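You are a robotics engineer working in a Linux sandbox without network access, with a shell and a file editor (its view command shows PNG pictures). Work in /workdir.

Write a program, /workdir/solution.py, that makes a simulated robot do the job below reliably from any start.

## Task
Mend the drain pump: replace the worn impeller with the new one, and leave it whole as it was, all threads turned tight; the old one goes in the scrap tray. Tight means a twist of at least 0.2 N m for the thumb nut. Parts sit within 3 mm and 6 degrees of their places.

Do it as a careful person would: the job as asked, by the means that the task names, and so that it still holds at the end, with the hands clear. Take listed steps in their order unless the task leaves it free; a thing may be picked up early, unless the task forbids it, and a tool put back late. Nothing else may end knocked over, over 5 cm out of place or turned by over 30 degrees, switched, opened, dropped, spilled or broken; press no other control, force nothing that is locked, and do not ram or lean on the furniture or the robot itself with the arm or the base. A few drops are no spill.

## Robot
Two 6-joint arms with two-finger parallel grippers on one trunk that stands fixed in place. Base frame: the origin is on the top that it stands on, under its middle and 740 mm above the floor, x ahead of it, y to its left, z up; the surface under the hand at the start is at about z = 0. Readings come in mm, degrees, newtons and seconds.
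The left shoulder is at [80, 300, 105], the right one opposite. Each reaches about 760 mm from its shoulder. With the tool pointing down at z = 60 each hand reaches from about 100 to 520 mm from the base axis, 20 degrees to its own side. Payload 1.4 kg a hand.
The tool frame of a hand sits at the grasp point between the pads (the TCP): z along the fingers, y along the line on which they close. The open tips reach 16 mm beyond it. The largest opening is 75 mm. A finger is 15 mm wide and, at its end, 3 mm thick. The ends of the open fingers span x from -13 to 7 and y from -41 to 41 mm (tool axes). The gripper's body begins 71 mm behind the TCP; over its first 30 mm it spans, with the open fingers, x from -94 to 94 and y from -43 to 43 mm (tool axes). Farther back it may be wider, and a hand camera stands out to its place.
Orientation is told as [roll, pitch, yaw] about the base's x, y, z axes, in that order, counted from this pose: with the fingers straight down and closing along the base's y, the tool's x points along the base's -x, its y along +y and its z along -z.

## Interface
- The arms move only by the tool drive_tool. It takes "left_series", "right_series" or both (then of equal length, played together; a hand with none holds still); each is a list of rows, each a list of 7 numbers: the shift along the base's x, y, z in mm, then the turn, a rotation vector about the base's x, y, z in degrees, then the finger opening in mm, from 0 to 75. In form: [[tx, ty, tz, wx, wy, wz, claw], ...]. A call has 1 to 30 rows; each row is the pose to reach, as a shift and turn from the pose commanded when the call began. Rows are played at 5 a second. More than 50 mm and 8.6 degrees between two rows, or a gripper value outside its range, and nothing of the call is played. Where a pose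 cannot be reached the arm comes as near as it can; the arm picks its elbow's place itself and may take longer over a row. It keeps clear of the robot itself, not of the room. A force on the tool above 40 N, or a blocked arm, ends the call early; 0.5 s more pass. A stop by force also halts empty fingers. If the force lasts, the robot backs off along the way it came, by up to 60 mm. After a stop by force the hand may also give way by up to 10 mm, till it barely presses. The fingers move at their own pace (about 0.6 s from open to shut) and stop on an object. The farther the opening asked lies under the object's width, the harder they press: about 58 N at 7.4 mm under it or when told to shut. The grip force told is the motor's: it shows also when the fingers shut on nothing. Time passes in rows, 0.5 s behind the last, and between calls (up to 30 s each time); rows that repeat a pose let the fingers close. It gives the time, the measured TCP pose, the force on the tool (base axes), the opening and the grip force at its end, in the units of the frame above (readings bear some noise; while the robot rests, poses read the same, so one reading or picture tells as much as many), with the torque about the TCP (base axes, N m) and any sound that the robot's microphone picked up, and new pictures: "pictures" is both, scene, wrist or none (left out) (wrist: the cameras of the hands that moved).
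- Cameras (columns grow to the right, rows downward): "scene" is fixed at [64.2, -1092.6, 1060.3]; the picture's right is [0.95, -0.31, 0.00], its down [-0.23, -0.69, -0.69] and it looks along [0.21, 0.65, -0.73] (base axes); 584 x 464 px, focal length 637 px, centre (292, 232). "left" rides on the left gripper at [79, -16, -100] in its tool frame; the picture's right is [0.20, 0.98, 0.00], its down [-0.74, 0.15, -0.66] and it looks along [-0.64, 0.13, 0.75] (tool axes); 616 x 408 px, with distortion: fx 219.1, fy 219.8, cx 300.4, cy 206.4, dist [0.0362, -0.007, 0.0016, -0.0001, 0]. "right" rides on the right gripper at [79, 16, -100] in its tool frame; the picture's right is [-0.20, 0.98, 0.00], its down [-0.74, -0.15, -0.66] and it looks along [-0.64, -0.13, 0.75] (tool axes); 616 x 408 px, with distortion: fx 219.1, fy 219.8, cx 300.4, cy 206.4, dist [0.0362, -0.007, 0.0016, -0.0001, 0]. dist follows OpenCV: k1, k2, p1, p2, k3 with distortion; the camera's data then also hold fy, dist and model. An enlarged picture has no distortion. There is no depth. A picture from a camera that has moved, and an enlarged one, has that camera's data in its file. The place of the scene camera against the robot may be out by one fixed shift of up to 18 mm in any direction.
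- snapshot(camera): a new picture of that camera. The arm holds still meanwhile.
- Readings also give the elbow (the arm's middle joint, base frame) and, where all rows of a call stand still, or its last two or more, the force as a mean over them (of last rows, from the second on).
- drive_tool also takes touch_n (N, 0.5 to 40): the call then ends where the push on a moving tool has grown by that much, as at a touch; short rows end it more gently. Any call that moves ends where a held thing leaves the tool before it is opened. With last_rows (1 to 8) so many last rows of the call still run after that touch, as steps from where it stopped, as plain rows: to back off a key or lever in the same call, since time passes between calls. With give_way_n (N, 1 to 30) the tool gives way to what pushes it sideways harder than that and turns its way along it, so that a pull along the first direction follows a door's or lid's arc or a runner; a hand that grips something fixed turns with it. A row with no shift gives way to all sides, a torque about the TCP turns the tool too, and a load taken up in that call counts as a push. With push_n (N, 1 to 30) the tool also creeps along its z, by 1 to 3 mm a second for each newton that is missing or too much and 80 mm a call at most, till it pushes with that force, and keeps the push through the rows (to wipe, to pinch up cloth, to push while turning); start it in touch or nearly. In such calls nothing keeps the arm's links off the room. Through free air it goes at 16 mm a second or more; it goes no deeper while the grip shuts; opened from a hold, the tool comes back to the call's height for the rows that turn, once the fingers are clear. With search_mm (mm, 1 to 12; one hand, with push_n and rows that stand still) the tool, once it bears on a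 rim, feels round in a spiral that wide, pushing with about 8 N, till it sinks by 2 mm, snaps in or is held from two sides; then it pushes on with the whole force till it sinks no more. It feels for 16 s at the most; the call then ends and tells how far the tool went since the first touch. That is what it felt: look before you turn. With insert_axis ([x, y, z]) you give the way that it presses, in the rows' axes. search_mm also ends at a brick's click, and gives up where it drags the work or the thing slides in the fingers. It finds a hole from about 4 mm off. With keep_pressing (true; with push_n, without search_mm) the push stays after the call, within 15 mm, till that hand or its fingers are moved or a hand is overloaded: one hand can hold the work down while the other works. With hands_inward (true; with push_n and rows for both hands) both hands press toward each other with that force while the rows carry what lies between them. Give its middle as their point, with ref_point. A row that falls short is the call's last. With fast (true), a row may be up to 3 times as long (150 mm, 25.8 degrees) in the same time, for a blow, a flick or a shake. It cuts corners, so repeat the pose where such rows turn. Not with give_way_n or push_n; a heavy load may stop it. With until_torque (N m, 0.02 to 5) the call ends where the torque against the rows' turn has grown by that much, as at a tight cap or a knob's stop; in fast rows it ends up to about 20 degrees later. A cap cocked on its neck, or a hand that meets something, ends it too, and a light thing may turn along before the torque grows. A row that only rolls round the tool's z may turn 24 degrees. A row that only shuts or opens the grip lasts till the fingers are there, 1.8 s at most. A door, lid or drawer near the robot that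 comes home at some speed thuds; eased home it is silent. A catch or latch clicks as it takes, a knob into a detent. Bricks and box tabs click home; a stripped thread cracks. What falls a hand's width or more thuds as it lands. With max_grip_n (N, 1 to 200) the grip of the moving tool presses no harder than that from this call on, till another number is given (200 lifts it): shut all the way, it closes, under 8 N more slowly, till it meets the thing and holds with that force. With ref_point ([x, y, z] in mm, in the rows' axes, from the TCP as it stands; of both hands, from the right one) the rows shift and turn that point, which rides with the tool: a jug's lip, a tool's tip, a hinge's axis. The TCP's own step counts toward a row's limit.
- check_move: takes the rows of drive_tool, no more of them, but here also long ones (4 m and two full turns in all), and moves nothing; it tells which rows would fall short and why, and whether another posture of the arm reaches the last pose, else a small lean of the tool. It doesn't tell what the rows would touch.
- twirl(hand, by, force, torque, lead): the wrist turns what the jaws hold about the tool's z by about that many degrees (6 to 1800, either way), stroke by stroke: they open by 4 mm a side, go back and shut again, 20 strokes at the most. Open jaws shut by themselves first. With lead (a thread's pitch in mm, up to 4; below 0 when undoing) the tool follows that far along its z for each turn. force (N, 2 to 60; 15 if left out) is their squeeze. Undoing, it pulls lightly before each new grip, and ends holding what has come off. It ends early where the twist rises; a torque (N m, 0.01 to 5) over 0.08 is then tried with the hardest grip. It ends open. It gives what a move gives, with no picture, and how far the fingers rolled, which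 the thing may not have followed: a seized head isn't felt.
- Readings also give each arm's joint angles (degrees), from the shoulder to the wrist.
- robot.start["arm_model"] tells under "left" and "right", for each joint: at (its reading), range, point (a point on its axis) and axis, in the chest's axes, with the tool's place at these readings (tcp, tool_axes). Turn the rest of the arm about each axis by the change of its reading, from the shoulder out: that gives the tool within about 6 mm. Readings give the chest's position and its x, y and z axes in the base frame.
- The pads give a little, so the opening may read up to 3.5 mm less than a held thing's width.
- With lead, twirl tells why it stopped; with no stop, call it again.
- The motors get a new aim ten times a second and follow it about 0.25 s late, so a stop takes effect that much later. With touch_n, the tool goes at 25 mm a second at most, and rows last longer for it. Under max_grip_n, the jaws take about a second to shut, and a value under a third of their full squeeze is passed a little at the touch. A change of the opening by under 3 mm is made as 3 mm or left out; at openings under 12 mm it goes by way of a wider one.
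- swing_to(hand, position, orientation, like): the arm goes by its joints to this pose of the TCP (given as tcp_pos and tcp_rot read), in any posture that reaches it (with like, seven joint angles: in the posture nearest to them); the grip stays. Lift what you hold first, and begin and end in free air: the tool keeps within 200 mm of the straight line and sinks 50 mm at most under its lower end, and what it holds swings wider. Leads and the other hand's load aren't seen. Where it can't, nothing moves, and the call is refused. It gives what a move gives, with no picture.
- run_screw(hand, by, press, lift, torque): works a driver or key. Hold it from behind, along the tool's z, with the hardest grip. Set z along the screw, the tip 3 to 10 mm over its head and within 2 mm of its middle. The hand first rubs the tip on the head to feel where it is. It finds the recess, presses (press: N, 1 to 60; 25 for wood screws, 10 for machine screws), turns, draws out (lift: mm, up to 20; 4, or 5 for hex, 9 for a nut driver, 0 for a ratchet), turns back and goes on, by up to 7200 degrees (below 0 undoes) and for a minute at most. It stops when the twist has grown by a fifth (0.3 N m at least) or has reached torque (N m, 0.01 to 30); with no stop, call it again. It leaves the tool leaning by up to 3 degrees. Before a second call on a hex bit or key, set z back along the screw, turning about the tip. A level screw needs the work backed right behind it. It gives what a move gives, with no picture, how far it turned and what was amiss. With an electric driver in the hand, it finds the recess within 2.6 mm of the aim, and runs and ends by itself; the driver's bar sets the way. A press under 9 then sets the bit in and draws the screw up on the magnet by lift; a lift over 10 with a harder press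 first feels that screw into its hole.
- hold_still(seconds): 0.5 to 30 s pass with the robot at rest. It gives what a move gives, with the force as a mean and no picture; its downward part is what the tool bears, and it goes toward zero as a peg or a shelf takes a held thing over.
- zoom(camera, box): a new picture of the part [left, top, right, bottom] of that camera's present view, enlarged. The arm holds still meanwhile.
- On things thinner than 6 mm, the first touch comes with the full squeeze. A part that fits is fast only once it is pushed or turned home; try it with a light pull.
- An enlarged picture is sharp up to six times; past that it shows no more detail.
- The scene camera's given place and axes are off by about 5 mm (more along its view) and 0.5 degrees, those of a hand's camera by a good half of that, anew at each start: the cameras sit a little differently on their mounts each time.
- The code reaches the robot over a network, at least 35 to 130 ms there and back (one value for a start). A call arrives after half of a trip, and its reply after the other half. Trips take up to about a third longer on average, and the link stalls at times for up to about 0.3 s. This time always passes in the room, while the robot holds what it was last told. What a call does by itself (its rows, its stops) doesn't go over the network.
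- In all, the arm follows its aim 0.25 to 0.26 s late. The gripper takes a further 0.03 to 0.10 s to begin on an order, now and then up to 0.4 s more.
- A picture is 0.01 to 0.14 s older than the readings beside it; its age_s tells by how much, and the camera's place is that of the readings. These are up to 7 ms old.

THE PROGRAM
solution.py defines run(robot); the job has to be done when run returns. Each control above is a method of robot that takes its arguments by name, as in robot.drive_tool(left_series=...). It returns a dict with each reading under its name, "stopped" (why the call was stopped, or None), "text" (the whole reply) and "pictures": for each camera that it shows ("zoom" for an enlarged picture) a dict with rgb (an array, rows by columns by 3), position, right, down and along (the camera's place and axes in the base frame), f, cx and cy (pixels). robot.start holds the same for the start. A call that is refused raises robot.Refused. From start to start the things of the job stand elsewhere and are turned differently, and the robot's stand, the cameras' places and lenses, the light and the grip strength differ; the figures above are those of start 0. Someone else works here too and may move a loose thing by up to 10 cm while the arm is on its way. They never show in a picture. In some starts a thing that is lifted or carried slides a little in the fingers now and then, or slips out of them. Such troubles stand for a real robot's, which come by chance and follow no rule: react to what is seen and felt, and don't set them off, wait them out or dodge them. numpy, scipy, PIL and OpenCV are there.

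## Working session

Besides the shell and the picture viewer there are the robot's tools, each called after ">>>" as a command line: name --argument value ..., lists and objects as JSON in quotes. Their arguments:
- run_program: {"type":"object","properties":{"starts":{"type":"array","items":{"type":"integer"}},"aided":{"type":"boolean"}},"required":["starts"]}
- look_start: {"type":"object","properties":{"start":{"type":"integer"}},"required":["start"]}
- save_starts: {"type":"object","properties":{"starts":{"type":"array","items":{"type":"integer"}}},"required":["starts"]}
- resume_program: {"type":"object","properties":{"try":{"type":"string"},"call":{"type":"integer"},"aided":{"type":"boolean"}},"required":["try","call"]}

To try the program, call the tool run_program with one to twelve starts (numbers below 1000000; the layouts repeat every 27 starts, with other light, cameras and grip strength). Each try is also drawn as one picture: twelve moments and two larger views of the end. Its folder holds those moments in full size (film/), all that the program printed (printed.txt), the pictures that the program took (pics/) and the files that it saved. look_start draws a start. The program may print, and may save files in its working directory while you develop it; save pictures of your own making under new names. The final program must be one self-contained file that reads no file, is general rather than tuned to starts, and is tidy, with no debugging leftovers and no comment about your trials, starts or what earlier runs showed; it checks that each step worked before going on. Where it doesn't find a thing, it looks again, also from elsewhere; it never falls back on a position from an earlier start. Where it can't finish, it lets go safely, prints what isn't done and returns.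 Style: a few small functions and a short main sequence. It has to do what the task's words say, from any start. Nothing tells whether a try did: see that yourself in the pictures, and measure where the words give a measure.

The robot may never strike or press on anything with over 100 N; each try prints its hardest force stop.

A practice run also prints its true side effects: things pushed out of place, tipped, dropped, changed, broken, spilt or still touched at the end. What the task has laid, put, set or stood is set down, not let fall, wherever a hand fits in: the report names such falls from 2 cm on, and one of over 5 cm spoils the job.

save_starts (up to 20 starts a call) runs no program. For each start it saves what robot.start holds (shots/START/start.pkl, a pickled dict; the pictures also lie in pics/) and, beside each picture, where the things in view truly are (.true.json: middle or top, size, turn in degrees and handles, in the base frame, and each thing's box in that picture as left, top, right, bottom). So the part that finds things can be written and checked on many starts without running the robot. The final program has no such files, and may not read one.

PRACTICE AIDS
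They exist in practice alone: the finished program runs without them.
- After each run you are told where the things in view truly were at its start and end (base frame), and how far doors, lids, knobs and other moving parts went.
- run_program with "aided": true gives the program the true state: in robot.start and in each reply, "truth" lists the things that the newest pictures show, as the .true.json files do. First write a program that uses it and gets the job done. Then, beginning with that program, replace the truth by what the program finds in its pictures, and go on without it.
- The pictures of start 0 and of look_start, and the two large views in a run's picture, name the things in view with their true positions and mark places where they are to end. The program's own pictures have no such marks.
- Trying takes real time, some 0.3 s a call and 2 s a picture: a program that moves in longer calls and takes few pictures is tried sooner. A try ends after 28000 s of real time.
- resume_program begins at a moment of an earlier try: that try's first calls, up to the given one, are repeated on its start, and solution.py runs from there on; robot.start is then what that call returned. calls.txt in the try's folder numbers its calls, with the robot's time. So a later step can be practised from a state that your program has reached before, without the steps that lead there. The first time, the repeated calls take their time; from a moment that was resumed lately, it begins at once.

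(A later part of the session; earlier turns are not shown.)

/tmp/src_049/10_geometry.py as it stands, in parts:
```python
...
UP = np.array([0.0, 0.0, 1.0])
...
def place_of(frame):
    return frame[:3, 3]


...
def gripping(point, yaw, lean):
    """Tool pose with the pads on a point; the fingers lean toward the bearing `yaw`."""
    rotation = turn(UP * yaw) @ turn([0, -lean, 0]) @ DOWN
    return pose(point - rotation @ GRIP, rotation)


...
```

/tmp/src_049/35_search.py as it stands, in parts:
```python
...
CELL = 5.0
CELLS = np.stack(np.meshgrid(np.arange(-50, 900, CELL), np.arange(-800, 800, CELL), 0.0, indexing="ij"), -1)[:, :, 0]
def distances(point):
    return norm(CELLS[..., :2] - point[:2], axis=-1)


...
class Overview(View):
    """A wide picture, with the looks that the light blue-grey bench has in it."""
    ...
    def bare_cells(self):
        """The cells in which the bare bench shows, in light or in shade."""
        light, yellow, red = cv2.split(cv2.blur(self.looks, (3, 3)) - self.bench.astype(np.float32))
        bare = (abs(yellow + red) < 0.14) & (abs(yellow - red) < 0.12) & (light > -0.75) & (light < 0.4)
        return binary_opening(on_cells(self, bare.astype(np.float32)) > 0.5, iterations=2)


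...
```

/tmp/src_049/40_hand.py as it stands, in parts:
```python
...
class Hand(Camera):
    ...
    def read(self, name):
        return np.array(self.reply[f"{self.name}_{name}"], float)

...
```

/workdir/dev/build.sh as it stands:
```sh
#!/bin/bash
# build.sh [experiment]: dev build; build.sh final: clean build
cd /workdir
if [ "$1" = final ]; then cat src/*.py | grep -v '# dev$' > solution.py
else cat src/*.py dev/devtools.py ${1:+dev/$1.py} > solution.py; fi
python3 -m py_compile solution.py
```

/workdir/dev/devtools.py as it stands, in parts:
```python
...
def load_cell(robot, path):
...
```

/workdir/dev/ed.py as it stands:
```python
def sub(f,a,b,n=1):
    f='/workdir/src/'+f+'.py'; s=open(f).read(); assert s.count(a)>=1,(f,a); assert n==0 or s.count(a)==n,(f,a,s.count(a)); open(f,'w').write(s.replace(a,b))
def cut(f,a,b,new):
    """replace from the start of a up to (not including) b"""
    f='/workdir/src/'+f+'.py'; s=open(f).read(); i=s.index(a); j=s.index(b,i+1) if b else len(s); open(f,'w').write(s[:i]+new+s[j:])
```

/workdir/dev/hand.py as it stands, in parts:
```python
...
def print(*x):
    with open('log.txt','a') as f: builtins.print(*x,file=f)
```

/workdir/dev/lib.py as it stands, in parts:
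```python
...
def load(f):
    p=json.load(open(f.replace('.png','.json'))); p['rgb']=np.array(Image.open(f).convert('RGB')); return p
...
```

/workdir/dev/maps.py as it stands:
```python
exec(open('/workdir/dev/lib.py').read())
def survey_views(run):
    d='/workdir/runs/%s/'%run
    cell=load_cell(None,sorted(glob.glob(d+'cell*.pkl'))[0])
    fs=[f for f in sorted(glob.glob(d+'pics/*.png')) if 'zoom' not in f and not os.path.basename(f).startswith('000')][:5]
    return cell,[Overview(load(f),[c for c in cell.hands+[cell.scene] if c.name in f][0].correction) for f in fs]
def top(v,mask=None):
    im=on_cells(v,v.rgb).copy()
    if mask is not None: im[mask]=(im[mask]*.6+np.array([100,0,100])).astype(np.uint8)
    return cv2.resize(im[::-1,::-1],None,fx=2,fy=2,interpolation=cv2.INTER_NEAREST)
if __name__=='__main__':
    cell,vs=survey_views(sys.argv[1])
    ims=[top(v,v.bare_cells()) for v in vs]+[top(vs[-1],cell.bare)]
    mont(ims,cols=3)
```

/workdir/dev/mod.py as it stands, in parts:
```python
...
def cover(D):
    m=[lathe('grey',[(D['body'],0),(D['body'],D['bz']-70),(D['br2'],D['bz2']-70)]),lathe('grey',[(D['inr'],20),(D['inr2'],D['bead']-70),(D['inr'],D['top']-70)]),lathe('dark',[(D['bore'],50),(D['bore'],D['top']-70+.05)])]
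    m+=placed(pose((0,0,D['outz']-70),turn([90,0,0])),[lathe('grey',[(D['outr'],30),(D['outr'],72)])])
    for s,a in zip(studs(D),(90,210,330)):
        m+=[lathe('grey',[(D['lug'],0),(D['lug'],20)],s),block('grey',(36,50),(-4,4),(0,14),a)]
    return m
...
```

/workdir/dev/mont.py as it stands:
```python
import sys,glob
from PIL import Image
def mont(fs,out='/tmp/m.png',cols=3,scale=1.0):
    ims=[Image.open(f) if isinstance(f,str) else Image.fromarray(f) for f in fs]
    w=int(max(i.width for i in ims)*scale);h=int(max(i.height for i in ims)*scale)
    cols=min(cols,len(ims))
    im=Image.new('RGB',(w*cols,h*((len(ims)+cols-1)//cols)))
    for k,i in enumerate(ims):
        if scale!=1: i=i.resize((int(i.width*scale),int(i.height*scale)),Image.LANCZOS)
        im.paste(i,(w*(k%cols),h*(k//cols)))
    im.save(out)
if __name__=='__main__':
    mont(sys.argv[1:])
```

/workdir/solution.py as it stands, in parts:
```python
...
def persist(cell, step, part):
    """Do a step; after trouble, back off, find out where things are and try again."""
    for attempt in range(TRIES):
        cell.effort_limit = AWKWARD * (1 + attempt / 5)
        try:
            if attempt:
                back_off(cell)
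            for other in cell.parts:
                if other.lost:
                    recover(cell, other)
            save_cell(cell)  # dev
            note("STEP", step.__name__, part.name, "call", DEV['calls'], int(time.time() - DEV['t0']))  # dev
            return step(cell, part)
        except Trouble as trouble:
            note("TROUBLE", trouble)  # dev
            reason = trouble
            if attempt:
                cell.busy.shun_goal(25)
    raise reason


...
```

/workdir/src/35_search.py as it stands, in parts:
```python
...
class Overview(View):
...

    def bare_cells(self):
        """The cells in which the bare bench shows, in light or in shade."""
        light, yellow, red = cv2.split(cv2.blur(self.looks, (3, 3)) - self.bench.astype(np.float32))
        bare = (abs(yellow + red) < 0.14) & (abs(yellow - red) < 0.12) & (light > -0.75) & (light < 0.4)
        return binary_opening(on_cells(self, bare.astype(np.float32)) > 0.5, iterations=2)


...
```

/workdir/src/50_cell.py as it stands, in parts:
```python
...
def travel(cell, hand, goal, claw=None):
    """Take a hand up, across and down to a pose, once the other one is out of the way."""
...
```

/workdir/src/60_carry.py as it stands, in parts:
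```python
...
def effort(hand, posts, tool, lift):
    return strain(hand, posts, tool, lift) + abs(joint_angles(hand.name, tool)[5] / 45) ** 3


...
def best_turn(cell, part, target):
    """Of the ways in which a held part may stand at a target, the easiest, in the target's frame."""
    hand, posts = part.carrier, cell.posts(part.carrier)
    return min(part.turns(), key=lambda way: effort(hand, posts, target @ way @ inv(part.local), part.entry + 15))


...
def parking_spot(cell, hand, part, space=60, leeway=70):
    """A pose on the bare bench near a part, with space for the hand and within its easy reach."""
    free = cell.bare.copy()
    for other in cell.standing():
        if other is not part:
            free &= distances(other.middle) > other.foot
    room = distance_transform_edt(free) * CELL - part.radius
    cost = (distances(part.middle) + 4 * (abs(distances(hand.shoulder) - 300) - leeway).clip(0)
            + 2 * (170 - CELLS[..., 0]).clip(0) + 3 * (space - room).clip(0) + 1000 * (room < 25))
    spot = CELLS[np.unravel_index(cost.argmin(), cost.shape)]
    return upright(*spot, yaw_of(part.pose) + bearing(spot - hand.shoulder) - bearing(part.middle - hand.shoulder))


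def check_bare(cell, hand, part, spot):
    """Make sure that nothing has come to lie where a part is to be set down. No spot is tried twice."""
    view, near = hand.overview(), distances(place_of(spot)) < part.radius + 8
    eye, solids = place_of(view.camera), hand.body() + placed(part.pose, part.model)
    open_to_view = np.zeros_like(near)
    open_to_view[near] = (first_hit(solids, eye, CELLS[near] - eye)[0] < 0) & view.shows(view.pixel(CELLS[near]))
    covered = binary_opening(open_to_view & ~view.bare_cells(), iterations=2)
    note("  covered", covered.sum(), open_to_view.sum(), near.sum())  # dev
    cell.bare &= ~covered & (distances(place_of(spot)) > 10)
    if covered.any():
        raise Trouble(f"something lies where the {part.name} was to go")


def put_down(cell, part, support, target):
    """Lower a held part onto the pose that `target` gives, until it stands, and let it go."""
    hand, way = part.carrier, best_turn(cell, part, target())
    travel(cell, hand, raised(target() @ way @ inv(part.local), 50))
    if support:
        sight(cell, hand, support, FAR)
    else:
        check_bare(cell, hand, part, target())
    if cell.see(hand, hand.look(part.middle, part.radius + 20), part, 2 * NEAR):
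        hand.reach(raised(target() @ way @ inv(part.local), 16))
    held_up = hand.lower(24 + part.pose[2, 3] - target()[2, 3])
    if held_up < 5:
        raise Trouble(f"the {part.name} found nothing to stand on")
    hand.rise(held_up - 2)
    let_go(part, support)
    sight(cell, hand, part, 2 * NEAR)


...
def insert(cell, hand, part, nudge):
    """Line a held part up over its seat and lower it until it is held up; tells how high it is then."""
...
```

```bash
cd /workdir; cat > /tmp/t11.py <<'E'
exec(open('/workdir/dev/maps.py').read().split("if __name__")[0])
cell=load_cell(None,'/workdir/runs/050_start2021/cell0256.pkl')
hand=cell.hands[1]; part=cell.cover
print(part.radius,part.foot,[ (p.name,p.foot,p.radius) for p in cell.parts])
ims=[]
for n in (309,335,340):
    v=Overview(load(f'/workdir/runs/049_start2021/pics/{n}_right.png'),hand.correction)
    ims.append(top(v,v.bare_cells()))
fs=sorted(glob.glob('/workdir/runs/049_start2021/pics/*scene.png'))
print(fs)
v=Overview(load(fs[-1]),np.eye(4))
ims.append(top(v,cell.bare))
mont(ims,cols=2)
for k in range(6):
    s=parking_spot(cell,hand,part); print(place_of(s)); cell.bare&=distances(place_of(s))>10
E
python3 /tmp/t11.py
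```

```text
72.63718056202347 72.63718056202347 [('pump', np.float64(106.30380990350251), np.float64(67.65000000000002)), ('scrap tray', np.float64(79.53967563423929), np.float64(79.53967563423929)), ('cover', np.float64(72.63718056202347), np.float64(72.63718056202347)), ('worn impeller', np.float64(30.150000000000002), np.float64(30.150000000000002)), ('new impeller', np.float64(30.150000000000002), np.float64(30.150000000000002)), ('thumb nut', np.float64(12.700000000000001), np.float64(12.700000000000001)), ('thumb nut', np.float64(12.700000000000001), np.float64(12.700000000000001)), ('thumb nut', np.float64(12.700000000000001), np.float64(12.700000000000001))]
['/workdir/runs/049_start2021/pics/000_scene.png', '/workdir/runs/049_start2021/pics/016_scene.png', '/workdir/runs/049_start2021/pics/023_scene.png', '/workdir/runs/049_start2021/pics/030_scene.png', '/workdir/runs/049_start2021/pics/034_scene.png', '/workdir/runs/049_start2021/pics/037_scene.png', '/workdir/runs/049_start2021/pics/038_scene.png']
[170.  75.   0.]
[ 180. -250.    0.]
[495.  55.   0.]
[565. -30.   0.]
[180. 220.   0.]
[ 380. -115.    0.]
```

View /tmp/m.png

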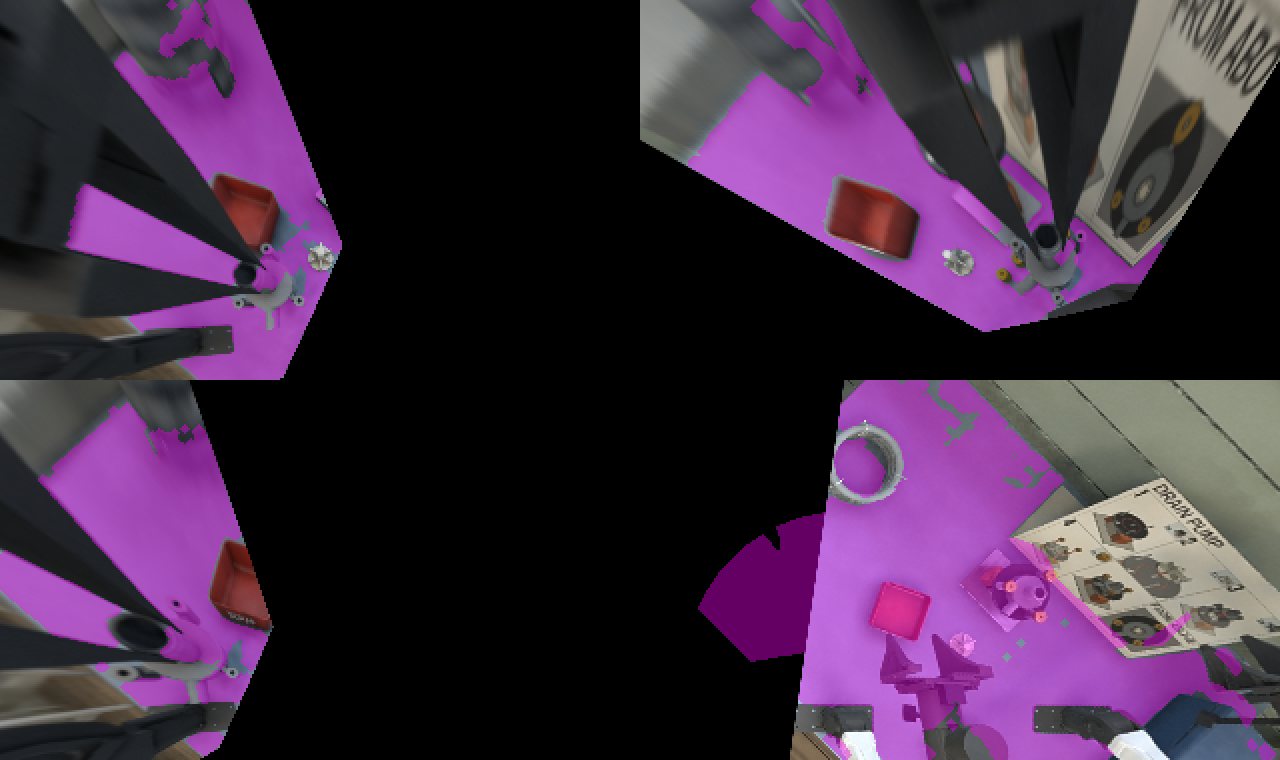

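```bash
cd /workdir; cat > /tmp/t12.py <<'E'
exec(open('/workdir/dev/maps.py').read().split("if __name__")[0])
cell=load_cell(None,'/workdir/runs/050_start2021/cell0256.pkl')
hand=cell.hands[1]
ims=[]
for n in (309,335,340,344):
    v=Overview(load(f'/workdir/runs/049_start2021/pics/{n}_right.png'),hand.correction)
    light, yellow, red = cv2.split(cv2.blur(v.looks, (3, 3)) - v.bench.astype(np.float32))
    im=v.rgb.copy()
    m=(yellow+red<-0.14); print(n,v.bench.round(2),m.sum(), [np.percentile(a[m],[2,50,98]).round(2).tolist() for a in (light,yellow,red,yellow+red,yellow-red)] if m.any() else '')
    im[m]=(255,0,255); im[(light<-0.75)&(abs(yellow+red)<.14)]//=3; im[(abs(yellow-red)>.12)&(yellow+red<0.14)]=(0,255,0)
    ims.append(im)
mont(ims,cols=2)
E
python3 /tmp/t12.py; grep -h '  covered' runs/04[0-3]_*/log.txt runs/03[7-9]_*/log.txt | awk '{c[$2>0]++} END{for(k in c)print k,c[k]}'; grep '  covered [1-9]' runs/04[0-8]_*/log.txt runs/03[3-9]_*/log.txt
```

```text
309 [ 4.9 -0.1 -0.2] 4475 [[-0.56, -0.14, -0.01], [-0.11, -0.08, 0.08], [-0.25, -0.07, -0.06], [-0.2, -0.16, -0.14], [-0.04, -0.01, 0.33]]
335 [ 4.9 -0.1 -0.2] 1000 [[-0.3, -0.22, -0.15], [-0.1, -0.08, -0.07], [-0.1, -0.08, -0.06], [-0.19, -0.17, -0.14], [-0.02, -0.01, 0.01]]
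340 [ 4.8 -0.1 -0.2] 3713 [[-0.21, -0.12, -0.02], [-0.1, -0.08, -0.07], [-0.1, -0.09, -0.07], [-0.2, -0.17, -0.14], [-0.01, 0.0, 0.01]]
344 [ 4.8 -0.1 -0.2] 311 [[-0.2, -0.15, -0.08], [-0.09, -0.07, -0.07], [-0.1, -0.08, -0.07], [-0.18, -0.15, -0.14], [-0.0, 0.01, 0.02]]
0 245
1 3
runs/040_start140/log.txt:  covered 52 355 821
runs/040_start154/log.txt:  covered 18 357 821
runs/037_start98/log.txt:  covered 37 304 821
```

View /tmp/m.png

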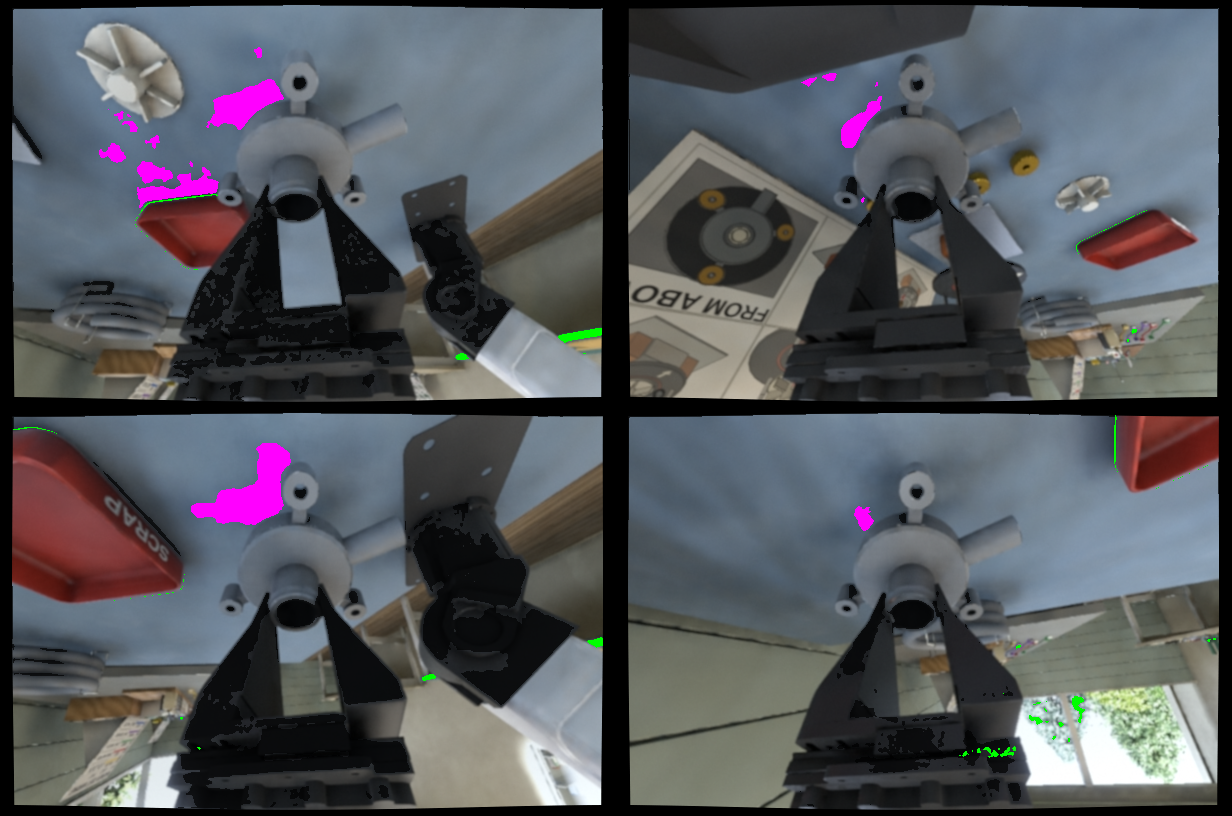

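```bash
cd /workdir; python3 - <<'E'
import sys; sys.path.insert(0,'dev')
from ed import *
sub('35_search','''    def bare_cells(self):
        """The cells in which the bare bench shows, in light or in shade."""
        light, yellow, red = cv2.split(cv2.blur(self.looks, (3, 3)) - self.bench.astype(np.float32))
        bare = (abs(yellow + red) < 0.14) & (abs(yellow - red) < 0.12) & (light > -0.75) & (light < 0.4)
''','''    def bare_cells(self, shade=0.14):
        """The cells in which the bare bench shows, which may be bluer by `shade`."""
        light, yellow, red = cv2.split(cv2.blur(self.looks, (3, 3)) - self.bench.astype(np.float32))
        bare = (yellow + red > -shade) & (yellow + red < 0.14) & (abs(yellow - red) < 0.12) & (abs(light + 0.17) < 0.57)
''')
sub('60_carry','''    room = distance_transform_edt(free) * CELL - part.radius
    cost = (distances(part.middle) + 4 * (abs(distances(hand.shoulder) - 300) - leeway).clip(0)
            + 2 * (170 - CELLS[..., 0]).clip(0) + 3 * (space - room).clip(0) + 1000 * (room < 25))
''','''    room, away = distance_transform_edt(free) * CELL - part.radius, distances(hand.shoulder)
    cost = (distances(part.middle) + 4 * (abs(away - 300) - leeway).clip(0) + 2 * (170 - CELLS[..., 0]).clip(0)
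            + 3 * (space - room).clip(0) + 1000 * ((room < 25) | (away < 190)) + 100 * (10 - room).clip(0))
''')
sub('60_carry','''is to be set down. No spot is tried twice."""''','''is to be set down."""''')
sub('60_carry','''~view.bare_cells(), iterations=2)''','''~view.bare_cells(shade=0.35), iterations=2)''')
sub('60_carry','''    cell.bare &= ~covered & (distances(place_of(spot)) > 10)
''','''    cell.bare &= ~covered
''')
sub('60_carry','''    hand, way = part.carrier, best_turn(cell, part, target())
    travel(''','''    hand, way = part.carrier, best_turn(cell, part, target())
    if not support:
        cell.bare &= distances(place_of(target())) > 10  # no spot is tried twice
    travel(''')
E
awk 'length>120' src/*.py | grep -v '# dev$'; python3 /tmp/t11.py | tail -6
cat > /tmp/t13.py <<'E'
exec(open('/workdir/dev/lib.py').read())
def note(*x): pass
import collections
for d in sorted(glob.glob('/workdir/runs/04[0-3]_*'))+['/workdir/runs/050_start2021']:
    fs=sorted(glob.glob(d+'/cell*.pkl'))
    for f in fs[4:7]:
        try: cell=load_cell(None,f)
        except Exception as e: continue
        if cell.cover.carrier is cell.pump and all(n.carrier is None for n in cell.nuts):
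            hand=cell.busy; out=[]
            for k in range(3):
                s=parking_spot(cell,hand,cell.cover); cell.bare&=distances(place_of(s))>10
                posts=cell.posts(hand)
                e=min(effort(hand,posts,s@gripping(UP*40,y,l),47) for y in range(0,360,15) for l in (10,18,26,34))
                out.append((*place_of(s)[:2].astype(int).tolist(),int(norm((place_of(s)-hand.shoulder)[:2])),int(e)))
            print(os.path.basename(d),hand.name,out); break
E
python3 /tmp/t13.py
```

```text
[170.  75.   0.]
[495.  55.   0.]
[565. -30.   0.]
[180. 220.   0.]
[125. -70.   0.]
[255. 300.   0.]
040_start140 right [(195, -490, 233, 0), (310, -570, 367, 0), (200, -75, 265, 0)]
040_start141 right [(235, -625, 369, 0), (185, -105, 231, 0), (250, 20, 372, 0)]
040_start144 right [(425, -280, 365, 0), (280, -375, 232, 0), (400, -400, 354, 0)]
040_start145 left [(395, -50, 484, 0), (490, 50, 497, 0), (575, 115, 547, 0)]
040_start147 right [(310, -465, 299, 0), (420, -440, 386, 0), (250, 100, 442, 0)]
040_start148 left [(330, 325, 271, 0), (340, 470, 327, 0), (435, 290, 375, 0)]
040_start151 right [(340, -260, 282, 1), (450, -240, 394, 0), (435, -45, 453, 0)]
040_start154 right [(180, 95, 412, 0), (70, 95, 395, 20), (540, -180, 494, 16)]
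040_start156 left [(280, -125, 478, 0), (540, 70, 532, 15), (495, -30, 546, 6)]
040_start158 right [(170, 70, 386, 0), (485, 50, 550, 8), (620, -65, 607, 2971)]
040_start159 left [(290, 265, 232, 0), (430, 295, 370, 0), (100, -85, 387, 8)]
040_start161 right [(340, -390, 294, 1), (455, -355, 398, 0), (225, 105, 437, 0)]
041_start140 right [(260, -550, 320, 0), (200, -70, 269, 0), (205, -455, 212, 0)]
041_start147 right [(310, -465, 299, 0), (415, -440, 381, 0), (295, 85, 451, 0)]
041_start151 right [(425, -270, 366, 0), (435, -50, 450, 0), (495, -185, 449, 0)]
041_start162 right [(315, -30, 371, 0), (205, 40, 369, 0), (245, -600, 352, 0)]
041_start163 right [(180, -650, 370, 0), (195, 45, 370, 0), (290, -635, 406, 0)]
041_start164 right [(265, -410, 232, 0), (365, -355, 309, 0), (170, -515, 241, 0)]
041_start165 right [(235, -535, 293, 0), (345, -540, 372, 0), (170, 50, 366, 0)]
041_start5 right [(290, -590, 370, 0), (190, -110, 230, 0), (220, -500, 256, 0)]
041_start68 right [(200, 25, 353, 0), (175, -650, 368, 0), (285, -630, 399, 0)]
041_start76 right [(225, -40, 307, 0), (165, -510, 234, 0), (180, -635, 355, 0)]
041_start79 right [(275, -595, 365, 0), (175, -90, 239, 0), (215, 35, 369, 0)]
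042_start144 right [(280, -370, 230, 0), (425, -350, 368, 0), (345, -305, 285, 0)]
042_start147 right [(305, -465, 295, 0), (415, -445, 383, 0), (285, 95, 454, 0)]
042_start166 right [(315, -400, 273, 0), (210, -495, 246, 0), (425, -380, 373, 0)]
042_start167 right [(265, -555, 327, 0), (190, -110, 230, 0), (230, 25, 366, 0)]
042_start168 right [(235, -625, 369, 0), (190, -110, 230, 0), (245, 20, 369, 0)]
042_start170 right [(180, -650, 370, 0), (170, -100, 228, 0), (225, 30, 368, 0)]
042_start171 right [(290, -375, 241, 0), (420, -335, 361, 0), (480, -425, 438, 0)]Traceback (most recent call last):
  File "/tmp/t13.py", line 14, in <module>
    e=min(effort(hand,posts,s@gripping(UP*40,y,l),47) for y in range(0,360,15) for l in (10,18,26,34))
  File "/tmp/t13.py", line 14, in <genexpr>
    e=min(effort(hand,posts,s@gripping(UP*40,y,l),47) for y in range(0,360,15) for l in (10,18,26,34))
          ~~~~~~^^^^^^^^^^^^^^^^^^^^^^^^^^^^^^^^^^^^^
  File "/workdir/src/60_carry.py", line 36, in effort
    return strain(hand, posts, tool, lift) + abs(joint_angles(hand.name, tool)[5] / 45) ** 3
           ~~~~~~^^^^^^^^^^^^^^^^^^^^^^^^^
  File "/workdir/src/50_cell.py", line 119, in strain
    snags = sum(cost for posture, cost in hand.snags if abs(angles - posture).max() < 20)
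  File "/workdir/src/50_cell.py", line 119, in <genexpr>
    snags = sum(cost for posture, cost in hand.snags if abs(angles - posture).max() < 20)
                         ^^^^^^^^^^^^^
ValueError: too many values to unpack (expected 2)
```

```bash
cd /workdir; python3 - <<'E'
import sys; sys.path.insert(0,'dev')
from ed import *
sub('80_main','''            note("TROUBLE", trouble)  # dev
''','''            note("TROUBLE", trouble)  # dev
            print(f"Could not {step.__name__} the {part.name}: {trouble}.")
''')
E
dev/build.sh final; awk 'length>120' solution.py; grep -n 'DEV\|note(\|trace(\|mark(\|truth\|open(' solution.py; cp solution.py /tmp/final_051.py; rm -rf /tmp/src_051; cp -r src /tmp/src_051
```

```text
(no output)
```

>>> run_program --starts '[2024,2025,2026,2027,2028,2029,2030,2031,2032,2033,2034,2048]' --aided false

```text
start 2024: the program ran to its end; ended at 1195 s after 779 calls; force stops 0; side effects: none; picture: runs/051_start2024/film.png
truly, at the start (base frame, mm): drain pump motor middle [254.0, -76.0, 51.0], turned -62.0 degrees; new impeller middle [390.0, -239.0, 12.0], turned -2.0 degrees; pump cover middle [251.0, -77.0, 96.0], turned -62.0 degrees; thumb nut middle [304.0, -49.0, 99.0], turned -62.0 degrees; thumb nut middle [207.0, -46.0, 99.0], turned -62.0 degrees; thumb nut middle [252.0, -132.0, 99.0], turned -62.0 degrees; pump scrap top [362.0, 199.0, 4.0], turned -117.0 degrees; scrap tray middle [362.0, 199.0, 14.0], turned -117.0 degrees; coiled drain hose middle [410.0, 460.0, 39.0], turned -90.0 degrees; leaflet middle [606.0, 85.0, 133.0], turned -104.0 degrees; tool case middle [420.0, -580.0, 58.0], turned -2.0 degrees
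truly, at the end (base frame, mm): drain pump motor middle [256.0, -75.0, 51.0], turned -62.0 degrees; new impeller middle [256.0, -75.0, 82.0], turned 50.0 degrees; pump cover middle [252.0, -77.0, 96.0], turned -62.0 degrees; thumb nut middle [305.0, -49.0, 99.0], turned -167.0 degrees; thumb nut middle [208.0, -45.0, 99.0], turned -139.0 degrees; thumb nut middle [253.0, -131.0, 99.0], turned -35.0 degrees; worn impeller middle [365.0, 198.0, 16.0], turned 3.0 degrees; pump scrap top [362.0, 199.0, 4.0], turned -117.0 degrees; scrap tray middle [362.0, 199.0, 14.0], turned -117.0 degrees; coiled drain hose middle [410.0, 460.0, 39.0], turned -90.0 degrees; tool case middle [420.0, -580.0, 58.0], turned -2.0 degrees
Could not mount the cover: the right arm stopped (stopped in row 5 (right hand): the held thing left the tool; the commanded pose is now the measured one).
A thumb nut is tight, at 0.41 N m.
A thumb nut is tight, at 0.41 N m.
A thumb nut is tight, at 0.39 N m.
The pump is mended.

start 2025: the program ran to its end; ended at 1022 s after 692 calls; force stops 0; side effects: none; picture: runs/051_start2025/film.png
truly, at the start (base frame, mm): drain pump motor middle [253.0, -267.0, 51.0], turned -95.0 degrees; new impeller middle [254.0, -454.0, 12.0], turned -139.0 degrees; pump cover middle [249.0, -267.0, 96.0], turned -95.0 degrees; thumb nut middle [309.0, -272.0, 99.0], turned -95.0 degrees; thumb nut middle [230.0, -216.0, 99.0], turned -95.0 degrees; thumb nut middle [220.0, -312.0, 99.0], turned -95.0 degrees; pump scrap top [424.0, -205.0, 4.0], turned -88.0 degrees; coiled drain hose middle [460.0, 260.0, 39.0], turned -90.0 degrees; scrap tray middle [424.0, -205.0, 14.0], turned -88.0 degrees; leaflet middle [663.0, -375.0, 133.0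], turned -76.0 degrees
truly, at the end (base frame, mm): drain pump motor middle [254.0, -268.0, 51.0], turned -93.0 degrees; pump cover middle [250.0, -267.0, 96.0], turned -93.0 degrees; thumb nut middle [375.0, -334.0, 13.0], turned -86.0 degrees; thumb nut middle [229.0, -218.0, 99.0], turned 134.0 degrees; thumb nut middle [310.0, -271.0, 99.0], turned -50.0 degrees; worn impeller middle [423.0, -200.0, 16.0], turned -58.0 degrees; pump scrap top [424.0, -205.0, 4.0], turned -88.0 degrees; coiled drain hose middle [460.0, 260.0, 39.0], turned -90.0 degrees; scrap tray middle [424.0, -205.0, 14.0], turned -88.0 degrees
Could not park the thumb nut: the right arm stopped (stopped in row 5 (right hand): the held thing left the tool; the commanded pose is now the measured one).
Could not mount the thumb nut: the thumb nut is not where it should be.
A thumb nut is tight, at 0.40 N m.
A thumb nut is tight, at 0.39 N m.
Could not mount the thumb nut: the thumb nut is not where it should be.
Could not mount the thumb nut: the thumb nut is not where it should be.
Could not mount the thumb nut: the thumb nut is not where it should be.
Could not mount the thumb nut: the thumb nut is not where it should be.
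Could not mount the thumb nut: the thumb nut is not where it should be.
Could not mount the thumb nut: the thumb nut is not where it should be.
Could not mount the thumb nut: the thumb nut is not where it should be.
Could not mount the thumb nut: the thumb nut is not where it should be.
Could not mount the thumb nut: the thumb nut is not where it should be.
Could not mount the thumb nut: something is in the way of the right hand.
Gave up: something is in the way of the right hand. Not done: mount the thumb nut, scrap the worn impeller

start 2026: the program ran to its end; ended at 1013 s after 634 calls; force stops 4, the hardest at 50 N; side effects: pump nut on the floor; pump hose was pushed out of place; pump nut is still touched; picture: runs/051_start2026/film.png
truly, at the start (base frame, mm): drain pump motor middle [290.0, -362.0, 51.0], turned -47.0 degrees; new impeller middle [466.0, -344.0, 12.0], turned -158.0 degrees; pump cover middle [287.0, -365.0, 96.0], turned -47.0 degrees; thumb nut middle [330.0, -324.0, 99.0], turned -47.0 degrees; thumb nut middle [236.0, -346.0, 99.0], turned -47.0 degrees; thumb nut middle [303.0, -417.0, 99.0], turned -47.0 degrees; pump scrap top [266.0, -129.0, 4.0], turned -75.0 degrees; coiled drain hose middle [460.0, 210.0, 39.0], turned -90.0 degrees; tool case middle [470.0, -830.0, 58.0], turned -2.0 degrees
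truly, at the end (base frame, mm): drain pump motor middle [249.0, -425.0, 51.0], turned -39.0 degrees; pump cover middle [247.0, -427.0, 96.0], turned -39.0 degrees; thumb nut middle [327.0, 300.0, 365.0], turned -47.0 degrees; thumb nut middle [284.0, -382.0, 99.0], turned 93.0 degrees; worn impeller middle [215.0, -32.0, 16.0], turned 0.0 degrees; pump scrap top [212.0, -32.0, 4.0], turned -89.0 degrees; coiled drain hose middle [441.0, 330.0, 39.0], turned -90.0 degrees
Could not park the thumb nut: the right arm stopped (stopped in row 4 (right hand): the held thing left the tool; the commanded pose is now the measured one).
Could not mount the thumb nut: the right arm stopped (stopped in row 6 (right hand): the held thing left the tool; the commanded pose is now the measured one).
Could not mount the thumb nut: the right arm stopped (stopped in row 4 (right hand): the held thing left the tool; the commanded pose is now the measured one).
A thumb nut is tight, at 0.43 N m.
Could not mount the thumb nut: the thumb nut is not where it should be.
Could not mount the thumb nut: something is in the way of the left hand.
Could not mount the thumb nut: the left arm stopped (stopped in row 26 (left hand): the arm was blocked (forearm on something outside); the commanded pose is now the measured one).
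Could not mount the thumb nut: the left arm stopped (stopped in row 13 (left hand): the arm was blocked (forearm on something outside); the commanded pose is now the measured one).
Could not mount the thumb nut: the left arm stopped (stopped in row 10 (left hand): the arm was blocked (forearm on something outside); the commanded pose is now the measured one).
Could not mount the thumb nut: the left arm stopped (stopped in row 7 (left hand): the arm was blocked (forearm on something outside); the commanded pose is now the measured one).
Could not mount the thumb nut: the left arm stopped (out of reach).
Could not mount the thumb nut: the left arm stopped (out of reach).
Could not mount the thumb nut: the left arm stopped (out of reach).
Could not mount the thumb nut: the left arm stopped (out of reach).
Gave up: the left arm stopped (out of reach). Not done: mount the thumb nut, mount the thumb nut, scrap the worn impeller

start 2027: the program ran to its end; ended at 1130 s after 759 calls; force stops 0; side effects: none; picture: runs/051_start2027/film.png
truly, at the start (base frame, mm): drain pump motor middle [216.0, -115.0, 51.0], turned -18.0 degrees; new impeller middle [479.0, -357.0, 12.0], turned -171.0 degrees; pump cover middle [215.0, -118.0, 96.0], turned -18.0 degrees; thumb nut middle [233.0, -61.0, 99.0], turned -18.0 degrees; thumb nut middle [161.0, -126.0, 99.0], turned -18.0 degrees; thumb nut middle [253.0, -156.0, 99.0], turned -18.0 degrees; pump scrap top [430.0, -73.0, 4.0], turned -22.0 degrees; coiled drain hose middle [460.0, 310.0, 39.0], turned -90.0 degrees; scrap tray middle [430.0, -73.0, 14.0], turned -22.0 degrees; leaflet middle [676.0, -241.0, 133.0], turned -90.0 degrees; tool case middle [470.0, -730.0, 58.0], turned -2.0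 degrees
truly, at the end (base frame, mm): drain pump motor middle [210.0, -116.0, 51.0], turned -20.0 degrees; pump cover middle [209.0, -119.0, 96.0], turned -20.0 degrees; thumb nut middle [230.0, -64.0, 99.0], turned -117.0 degrees; thumb nut middle [155.0, -126.0, 99.0], turned -85.0 degrees; thumb nut middle [246.0, -160.0, 99.0], turned 76.0 degrees; worn impeller middle [436.0, -69.0, 16.0], turned 7.0 degrees; pump scrap top [430.0, -73.0, 4.0], turned -22.0 degrees; coiled drain hose middle [460.0, 310.0, 39.0], turned -90.0 degrees; scrap tray middle [430.0, -73.0, 14.0], turned -22.0 degrees
A thumb nut is tight, at 0.39 N m.
A thumb nut is tight, at 0.44 N m.
A thumb nut is tight, at 0.42 N m.
The pump is mended.

start 2028: the program ran to its end; ended at 1171 s after 795 calls; force stops 0; side effects: none; picture: runs/051_start2028/film.png
truly, at the start (base frame, mm): drain pump motor middle [387.0, -258.0, 51.0], turned -119.0 degrees; new impeller middle [402.0, -433.0, 12.0], turned -9.0 degrees; pump cover middle [384.0, -256.0, 96.0], turned -119.0 degrees; thumb nut middle [436.0, -285.0, 99.0], turned -119.0 degrees; thumb nut middle [386.0, -202.0, 99.0], turned -119.0 degrees; thumb nut middle [339.0, -287.0, 99.0], turned -119.0 degrees; pump scrap top [310.0, -64.0, 4.0], turned -87.0 degrees; coiled drain hose middle [410.0, 260.0, 39.0], turned -90.0 degrees; tool case middle [420.0, -780.0, 58.0], turned -2.0 degrees; scrap tray middle [310.0, -64.0, 14.0], turned -87.0 degrees
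truly, at the end (base frame, mm): drain pump motor middle [389.0, -258.0, 51.0], turned -118.0 degrees; new impeller middle [389.0, -258.0, 82.0], turned 2.0 degrees; pump cover middle [385.0, -256.0, 96.0], turned -118.0 degrees; thumb nut middle [438.0, -284.0, 99.0], turned -152.0 degrees; thumb nut middle [386.0, -202.0, 99.0], turned 132.0 degrees; thumb nut middle [341.0, -288.0, 99.0], turned -113.0 degrees; worn impeller middle [313.0, -67.0, 16.0], turned -87.0 degrees; pump scrap top [310.0, -64.0, 4.0], turned -87.0 degrees; coiled drain hose middle [410.0, 260.0, 39.0], turned -90.0 degrees
A thumb nut is tight, at 0.40 N m.
A thumb nut is tight, at 0.41 N m.
A thumb nut is tight, at 0.40 N m.
The pump is mended.

start 2029: the program ran to its end; ended at 1211 s after 796 calls; force stops 0; side effects: none; picture: runs/051_start2029/film.png
truly, at the start (base frame, mm): drain pump motor middle [215.0, -66.0, 51.0], turned -72.0 degrees; new impeller middle [215.0, -278.0, 12.0], turned -96.0 degrees; pump cover middle [211.0, -67.0, 96.0], turned -72.0 degrees; thumb nut middle [268.0, -49.0, 99.0], turned -72.0 degrees; thumb nut middle [173.0, -28.0, 99.0], turned -72.0 degrees; thumb nut middle [203.0, -121.0, 99.0], turned -72.0 degrees; worn impeller middle [215.0, -66.0, 82.0], turned -72.0 degrees; pump scrap top [402.0, -202.0, 4.0], turned 113.0 degrees; coiled drain hose middle [460.0, 310.0, 39.0], turned -90.0 degrees; scrap tray middle [402.0, -202.0, 14.0], turned 113.0 degrees; leaflet middle [681.0, -319.0, 133.0], turned -89.0 degrees; tool case middle [470.0, -730.0, 58.0], turned -2.0 degrees
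truly, at the end (base frame, mm): drain pump motor middle [213.0, -67.0, 51.0], turned -74.0 degrees; new impeller middle [213.0, -67.0, 82.0], turned -14.0 degrees; pump cover middle [209.0, -68.0, 96.0], turned -74.0 degrees; thumb nut middle [267.0, -52.0, 99.0], turned -121.0 degrees; thumb nut middle [173.0, -29.0, 99.0], turned -152.0 degrees; thumb nut middle [200.0, -122.0, 99.0], turned -19.0 degrees; worn impeller middle [402.0, -201.0, 16.0], turned -97.0 degrees; pump scrap top [402.0, -202.0, 4.0], turned 113.0 degrees; coiled drain hose middle [460.0, 310.0, 39.0], turned -90.0 degrees; scrap tray middle [402.0, -202.0, 14.0], turned 113.0 degrees
A thumb nut is tight, at 0.42 N m.
Could not mount the thumb nut: the thumb nut is not where it should be.
A thumb nut is tight, at 0.43 N m.
A thumb nut is tight, at 0.42 N m.
The pump is mended.

start 2030: the program ran to its end; ended at 1248 s after 852 calls; force stops 0; side effects: none; picture: runs/051_start2030/film.png
truly, at the start (base frame, mm): drain pump motor middle [456.0, -315.0, 51.0], turned -105.0 degrees; new impeller middle [245.0, -280.0, 12.0], turned 28.0 degrees; pump cover middle [452.0, -314.0, 96.0], turned -105.0 degrees; thumb nut middle [510.0, -330.0, 99.0], turned -105.0 degrees; thumb nut middle [441.0, -261.0, 99.0], turned -105.0 degrees; thumb nut middle [416.0, -355.0, 99.0], turned -100.0 degrees; pump scrap top [395.0, -99.0, 4.0], turned -111.0 degrees; coiled drain hose middle [460.0, 210.0, 39.0], turned -90.0 degrees; tool case middle [470.0, -830.0, 58.0], turned -2.0 degrees; scrap tray middle [395.0, -99.0, 14.0], turned -111.0 degrees
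truly, at the end (base frame, mm): drain pump motor middle [459.0, -315.0, 51.0], turned -103.0 degrees; new impeller middle [459.0, -315.0, 82.0], turned 76.0 degrees; pump cover middle [455.0, -313.0, 96.0], turned -103.0 degrees; thumb nut middle [514.0, -328.0, 99.0], turned -97.0 degrees; thumb nut middle [443.0, -261.0, 99.0], turned -141.0 degrees; thumb nut middle [421.0, -356.0, 99.0], turned -37.0 degrees; worn impeller middle [395.0, -95.0, 16.0], turned -52.0 degrees; pump scrap top [395.0, -99.0, 4.0], turned -111.0 degrees; coiled drain hose middle [460.0, 210.0, 39.0], turned -90.0 degrees
A thumb nut is tight, at 0.40 N m.
A thumb nut is tight, at 0.39 N m.
A thumb nut is tight, at 0.39 N m.
The pump is mended.

start 2031: the program ran to its end; ended at 1191 s after 824 calls; force stops 0; side effects: none; picture: runs/051_start2031/film.png
truly, at the start (base frame, mm): drain pump motor middle [455.0, -342.0, 51.0], turned -77.0 degrees; new impeller middle [282.0, -441.0, 12.0], turned 29.0 degrees; pump cover middle [452.0, -343.0, 96.0], turned -77.0 degrees; thumb nut middle [510.0, -329.0, 99.0], turned -77.0 degrees; thumb nut middle [417.0, -301.0, 99.0], turned -77.0 degrees; thumb nut middle [439.0, -396.0, 99.0], turned -77.0 degrees; pump scrap top [387.0, -143.0, 4.0], turned -62.0 degrees; coiled drain hose middle [460.0, 210.0, 39.0], turned -90.0 degrees; tool case middle [470.0, -830.0, 58.0], turned -2.0 degrees
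truly, at the end (base frame, mm): drain pump motor middle [449.0, -339.0, 51.0], turned -77.0 degrees; new impeller middle [449.0, -339.0, 82.0], turned 43.0 degrees; pump cover middle [445.0, -339.0, 96.0], turned -77.0 degrees; thumb nut middle [503.0, -326.0, 99.0], turned -83.0 degrees; thumb nut middle [411.0, -297.0, 99.0], turned 68.0 degrees; thumb nut middle [432.0, -392.0, 99.0], turned 9.0 degrees; worn impeller middle [390.0, -139.0, 16.0], turned -32.0 degrees; pump scrap top [387.0, -143.0, 4.0], turned -62.0 degrees; coiled drain hose middle [460.0, 210.0, 39.0], turned -90.0 degrees
A thumb nut is tight, at 0.40 N m.
Could not mount the thumb nut: the thumb nut is not where it should be.
A thumb nut is tight, at 0.39 N m.
A thumb nut is tight, at 0.42 N m.
The pump is mended.

start 2032: the program ran to its end; ended at 1603 s after 1212 calls; force stops 0; side effects: none; picture: runs/051_start2032/film.png
truly, at the start (base frame, mm): drain pump motor middle [379.0, -368.0, 51.0], turned -144.0 degrees; new impeller middle [382.0, -564.0, 12.0], turned -25.0 degrees; pump cover middle [377.0, -365.0, 96.0], turned -144.0 degrees; thumb nut middle [412.0, -413.0, 99.0], turned -144.0 degrees; thumb nut middle [402.0, -317.0, 99.0], turned -144.0 degrees; thumb nut middle [324.0, -374.0, 99.0], turned -144.0 degrees; pump scrap top [285.0, -120.0, 4.0], turned -104.0 degrees; coiled drain hose middle [460.0, 210.0, 39.0], turned -90.0 degrees; tool case middle [470.0, -830.0, 58.0], turned -2.0 degrees; scrap tray middle [285.0, -120.0, 14.0], turned -104.0 degrees
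truly, at the end (base frame, mm): drain pump motor middle [374.0, -369.0, 51.0], turned -143.0 degrees; pump cover middle [371.0, -366.0, 96.0], turned -143.0 degrees; thumb nut middle [408.0, -414.0, 99.0], turned -53.0 degrees; thumb nut middle [321.0, -116.0, 16.0], turned 150.0 degrees; thumb nut middle [396.0, -318.0, 99.0], turned -72.0 degrees; worn impeller middle [275.0, -119.0, 16.0], turned -106.0 degrees; pump scrap top [277.0, -120.0, 4.0], turned -106.0 degrees; coiled drain hose middle [460.0, 210.0, 39.0], turned -90.0 degrees
Could not study the cover: the pump is not where it should be.
A thumb nut is tight, at 0.43 N m.
Could not mount the thumb nut: the right arm stopped (stopped in row 5 (right hand): the held thing left the tool; the commanded pose is now the measured one).
Could not mount the thumb nut: the thumb nut is not where it should be.
Could not mount the thumb nut: the thumb nut is not where it should be.
Could not mount the thumb nut: the left arm stopped (stopped in row 10 (left hand): the held thing left the tool; the commanded pose is now the measured one).
Could not mount the thumb nut: the thumb nut is not where it should be.
A thumb nut is tight, at 0.45 N m.
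Could not mount the thumb nut: the thumb nut is not where it should be.
Could not mount the thumb nut: the thumb nut is not to be found.
Could not mount the thumb nut: the thumb nut is not to be found.
Could not mount the thumb nut: the thumb nut is not to be found.
Could not mount the thumb nut: the thumb nut is not to be found.
Could not mount the thumb nut: the thumb nut is not to be found.
Could not mount the thumb nut: the thumb nut is not to be found.
Could not mount the thumb nut: the thumb nut is not to be found.
Could not mount the thumb nut: the thumb nut is not to be found.
Could not mount the thumb nut: the thumb nut is not to be found.
Gave up: the thumb nut is not to be found. Not done: mount the thumb nut, scrap the worn impeller

start 2033: the program ran to its end; ended at 1425 s after 1021 calls; force stops 0; side effects: none; picture: runs/051_start2033/film.png
truly, at the start (base frame, mm): drain pump motor middle [290.0, -397.0, 51.0], turned -130.0 degrees; new impeller middle [457.0, -404.0, 12.0], turned 27.0 degrees; pump cover middle [287.0, -395.0, 96.0], turned -130.0 degrees; thumb nut middle [333.0, -433.0, 99.0], turned -130.0 degrees; thumb nut middle [300.0, -342.0, 99.0], turned -130.0 degrees; thumb nut middle [237.0, -416.0, 99.0], turned -130.0 degrees; pump scrap top [344.0, -122.0, 4.0], turned -88.0 degrees; coiled drain hose middle [410.0, 210.0, 39.0], turned -90.0 degrees; tool case middle [420.0, -830.0, 58.0], turned -2.0 degrees; scrap tray middle [344.0, -122.0, 14.0], turned -88.0 degrees
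truly, at the end (base frame, mm): drain pump motor middle [292.0, -400.0, 51.0], turned -128.0 degrees; pump cover middle [290.0, -397.0, 96.0], turned -128.0 degrees; thumb nut middle [336.0, -435.0, 99.0], turned 135.0 degrees; thumb nut middle [240.0, -421.0, 99.0], turned 118.0 degrees; thumb nut middle [300.0, -345.0, 99.0], turned -21.0 degrees; worn impeller middle [344.0, -120.0, 16.0], turned -58.0 degrees; pump scrap top [344.0, -122.0, 4.0], turned -88.0 degrees; coiled drain hose middle [410.0, 210.0, 39.0], turned -90.0 degrees
Could not park the thumb nut: the right arm stopped (stopped in row 4 (right hand): the held thing left the tool; the commanded pose is now the measured one).
A thumb nut is tight, at 0.46 N m.
Could not mount the thumb nut: the thumb nut is not where it should be.
A thumb nut is tight, at 0.42 N m.
Could not mount the thumb nut: the thumb nut is not where it should be.
Could not mount the thumb nut: the right arm stopped (stopped in row 4 (right hand): the held thing left the tool; the commanded pose is now the measured one).
Could not mount the thumb nut: the right arm stopped (stopped in row 4 (right hand): the held thing left the tool; the commanded pose is now the measured one).
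Could not mount the thumb nut: the thumb nut is not where it should be.
A thumb nut is tight, at 0.41 N m.
The pump is mended.

start 2034: the program ran to its end; ended at 1204 s after 749 calls; force stops 0; side effects: none; picture: runs/051_start2034/film.png
truly, at the start (base frame, mm): drain pump motor middle [210.0, -64.0, 51.0], turned -57.0 degrees; new impeller middle [433.0, -3.0, 12.0], turned -50.0 degrees; pump cover middle [207.0, -66.0, 96.0], turned -57.0 degrees; thumb nut middle [256.0, -33.0, 99.0], turned -57.0 degrees; thumb nut middle [159.0, -39.0, 99.0], turned -57.0 degrees; thumb nut middle [213.0, -120.0, 99.0], turned -57.0 degrees; pump scrap top [379.0, 191.0, 4.0], turned -116.0 degrees; scrap tray middle [379.0, 191.0, 14.0], turned -116.0 degrees; coiled drain hose middle [410.0, 460.0, 39.0], turned -90.0 degrees; leaflet middle [630.0, -126.0, 133.0], turned -79.0 degrees; tool case middle [420.0, -580.0, 58.0], turned -2.0 degrees
truly, at the end (base frame, mm): drain pump motor middle [209.0, -65.0, 51.0], turned -57.0 degrees; new impeller middle [209.0, -65.0, 82.0], turned -117.0 degrees; pump cover middle [205.0, -67.0, 96.0], turned -57.0 degrees; thumb nut middle [256.0, -34.0, 99.0], turned -112.0 degrees; thumb nut middle [159.0, -39.0, 99.0], turned -34.0 degrees; thumb nut middle [212.0, -120.0, 99.0], turned 4.0 degrees; worn impeller middle [380.0, 190.0, 16.0], turned 3.0 degrees; pump scrap top [379.0, 191.0, 4.0], turned -116.0 degrees; coiled drain hose middle [410.0, 460.0, 39.0], turned -90.0 degrees; scrap tray middle [379.0, 191.0, 14.0], turned -116.0 degrees; tool case middle [420.0, -580.0, 58.0], turned -2.0 degrees
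A thumb nut is tight, at 0.40 N m.
A thumb nut is tight, at 0.42 N m.
A thumb nut is tight, at 0.39 N m.
The pump is mended.

start 2048: the program ran to its end; ended at 1188 s after 796 calls; force stops 0; side effects: none; picture: runs/051_start2048/film.png
truly, at the start (base frame, mm): drain pump motor middle [382.0, -119.0, 51.0], turned -135.0 degrees; new impeller middle [245.0, -20.0, 12.0], turned 56.0 degrees; pump cover middle [380.0, -116.0, 96.0], turned -135.0 degrees; thumb nut middle [422.0, -158.0, 99.0], turned -135.0 degrees; thumb nut middle [397.0, -64.0, 99.0], turned -135.0 degrees; thumb nut middle [328.0, -133.0, 99.0], turned -135.0 degrees; pump scrap top [330.0, 144.0, 4.0], turned -109.0 degrees; leaflet middle [431.0, -352.0, 133.0], turned -135.0 degrees; scrap tray middle [330.0, 144.0, 14.0], turned -109.0 degrees; coiled drain hose middle [686.0, 247.0, 39.0], turned -135.0 degrees
truly, at the end (base frame, mm): drain pump motor middle [381.0, -119.0, 51.0], turned -137.0 degrees; new impeller middle [381.0, -119.0, 82.0], turned 43.0 degrees; pump cover middle [378.0, -117.0, 96.0], turned -137.0 degrees; thumb nut middle [420.0, -160.0, 99.0], turned -59.0 degrees; thumb nut middle [397.0, -65.0, 99.0], turned 166.0 degrees; thumb nut middle [327.0, -132.0, 99.0], turned 151.0 degrees; worn impeller middle [332.0, 149.0, 16.0], turned -49.0 degrees; pump scrap top [330.0, 144.0, 4.0], turned -109.0 degrees; leaflet middle [431.0, -352.0, 133.0], turned -135.0 degrees; scrap tray middle [330.0, 144.0, 14.0], turned -109.0 degrees
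A thumb nut is tight, at 0.41 N m.
A thumb nut is tight, at 0.41 N m.
A thumb nut is tight, at 0.48 N m.
The pump is mended.
```

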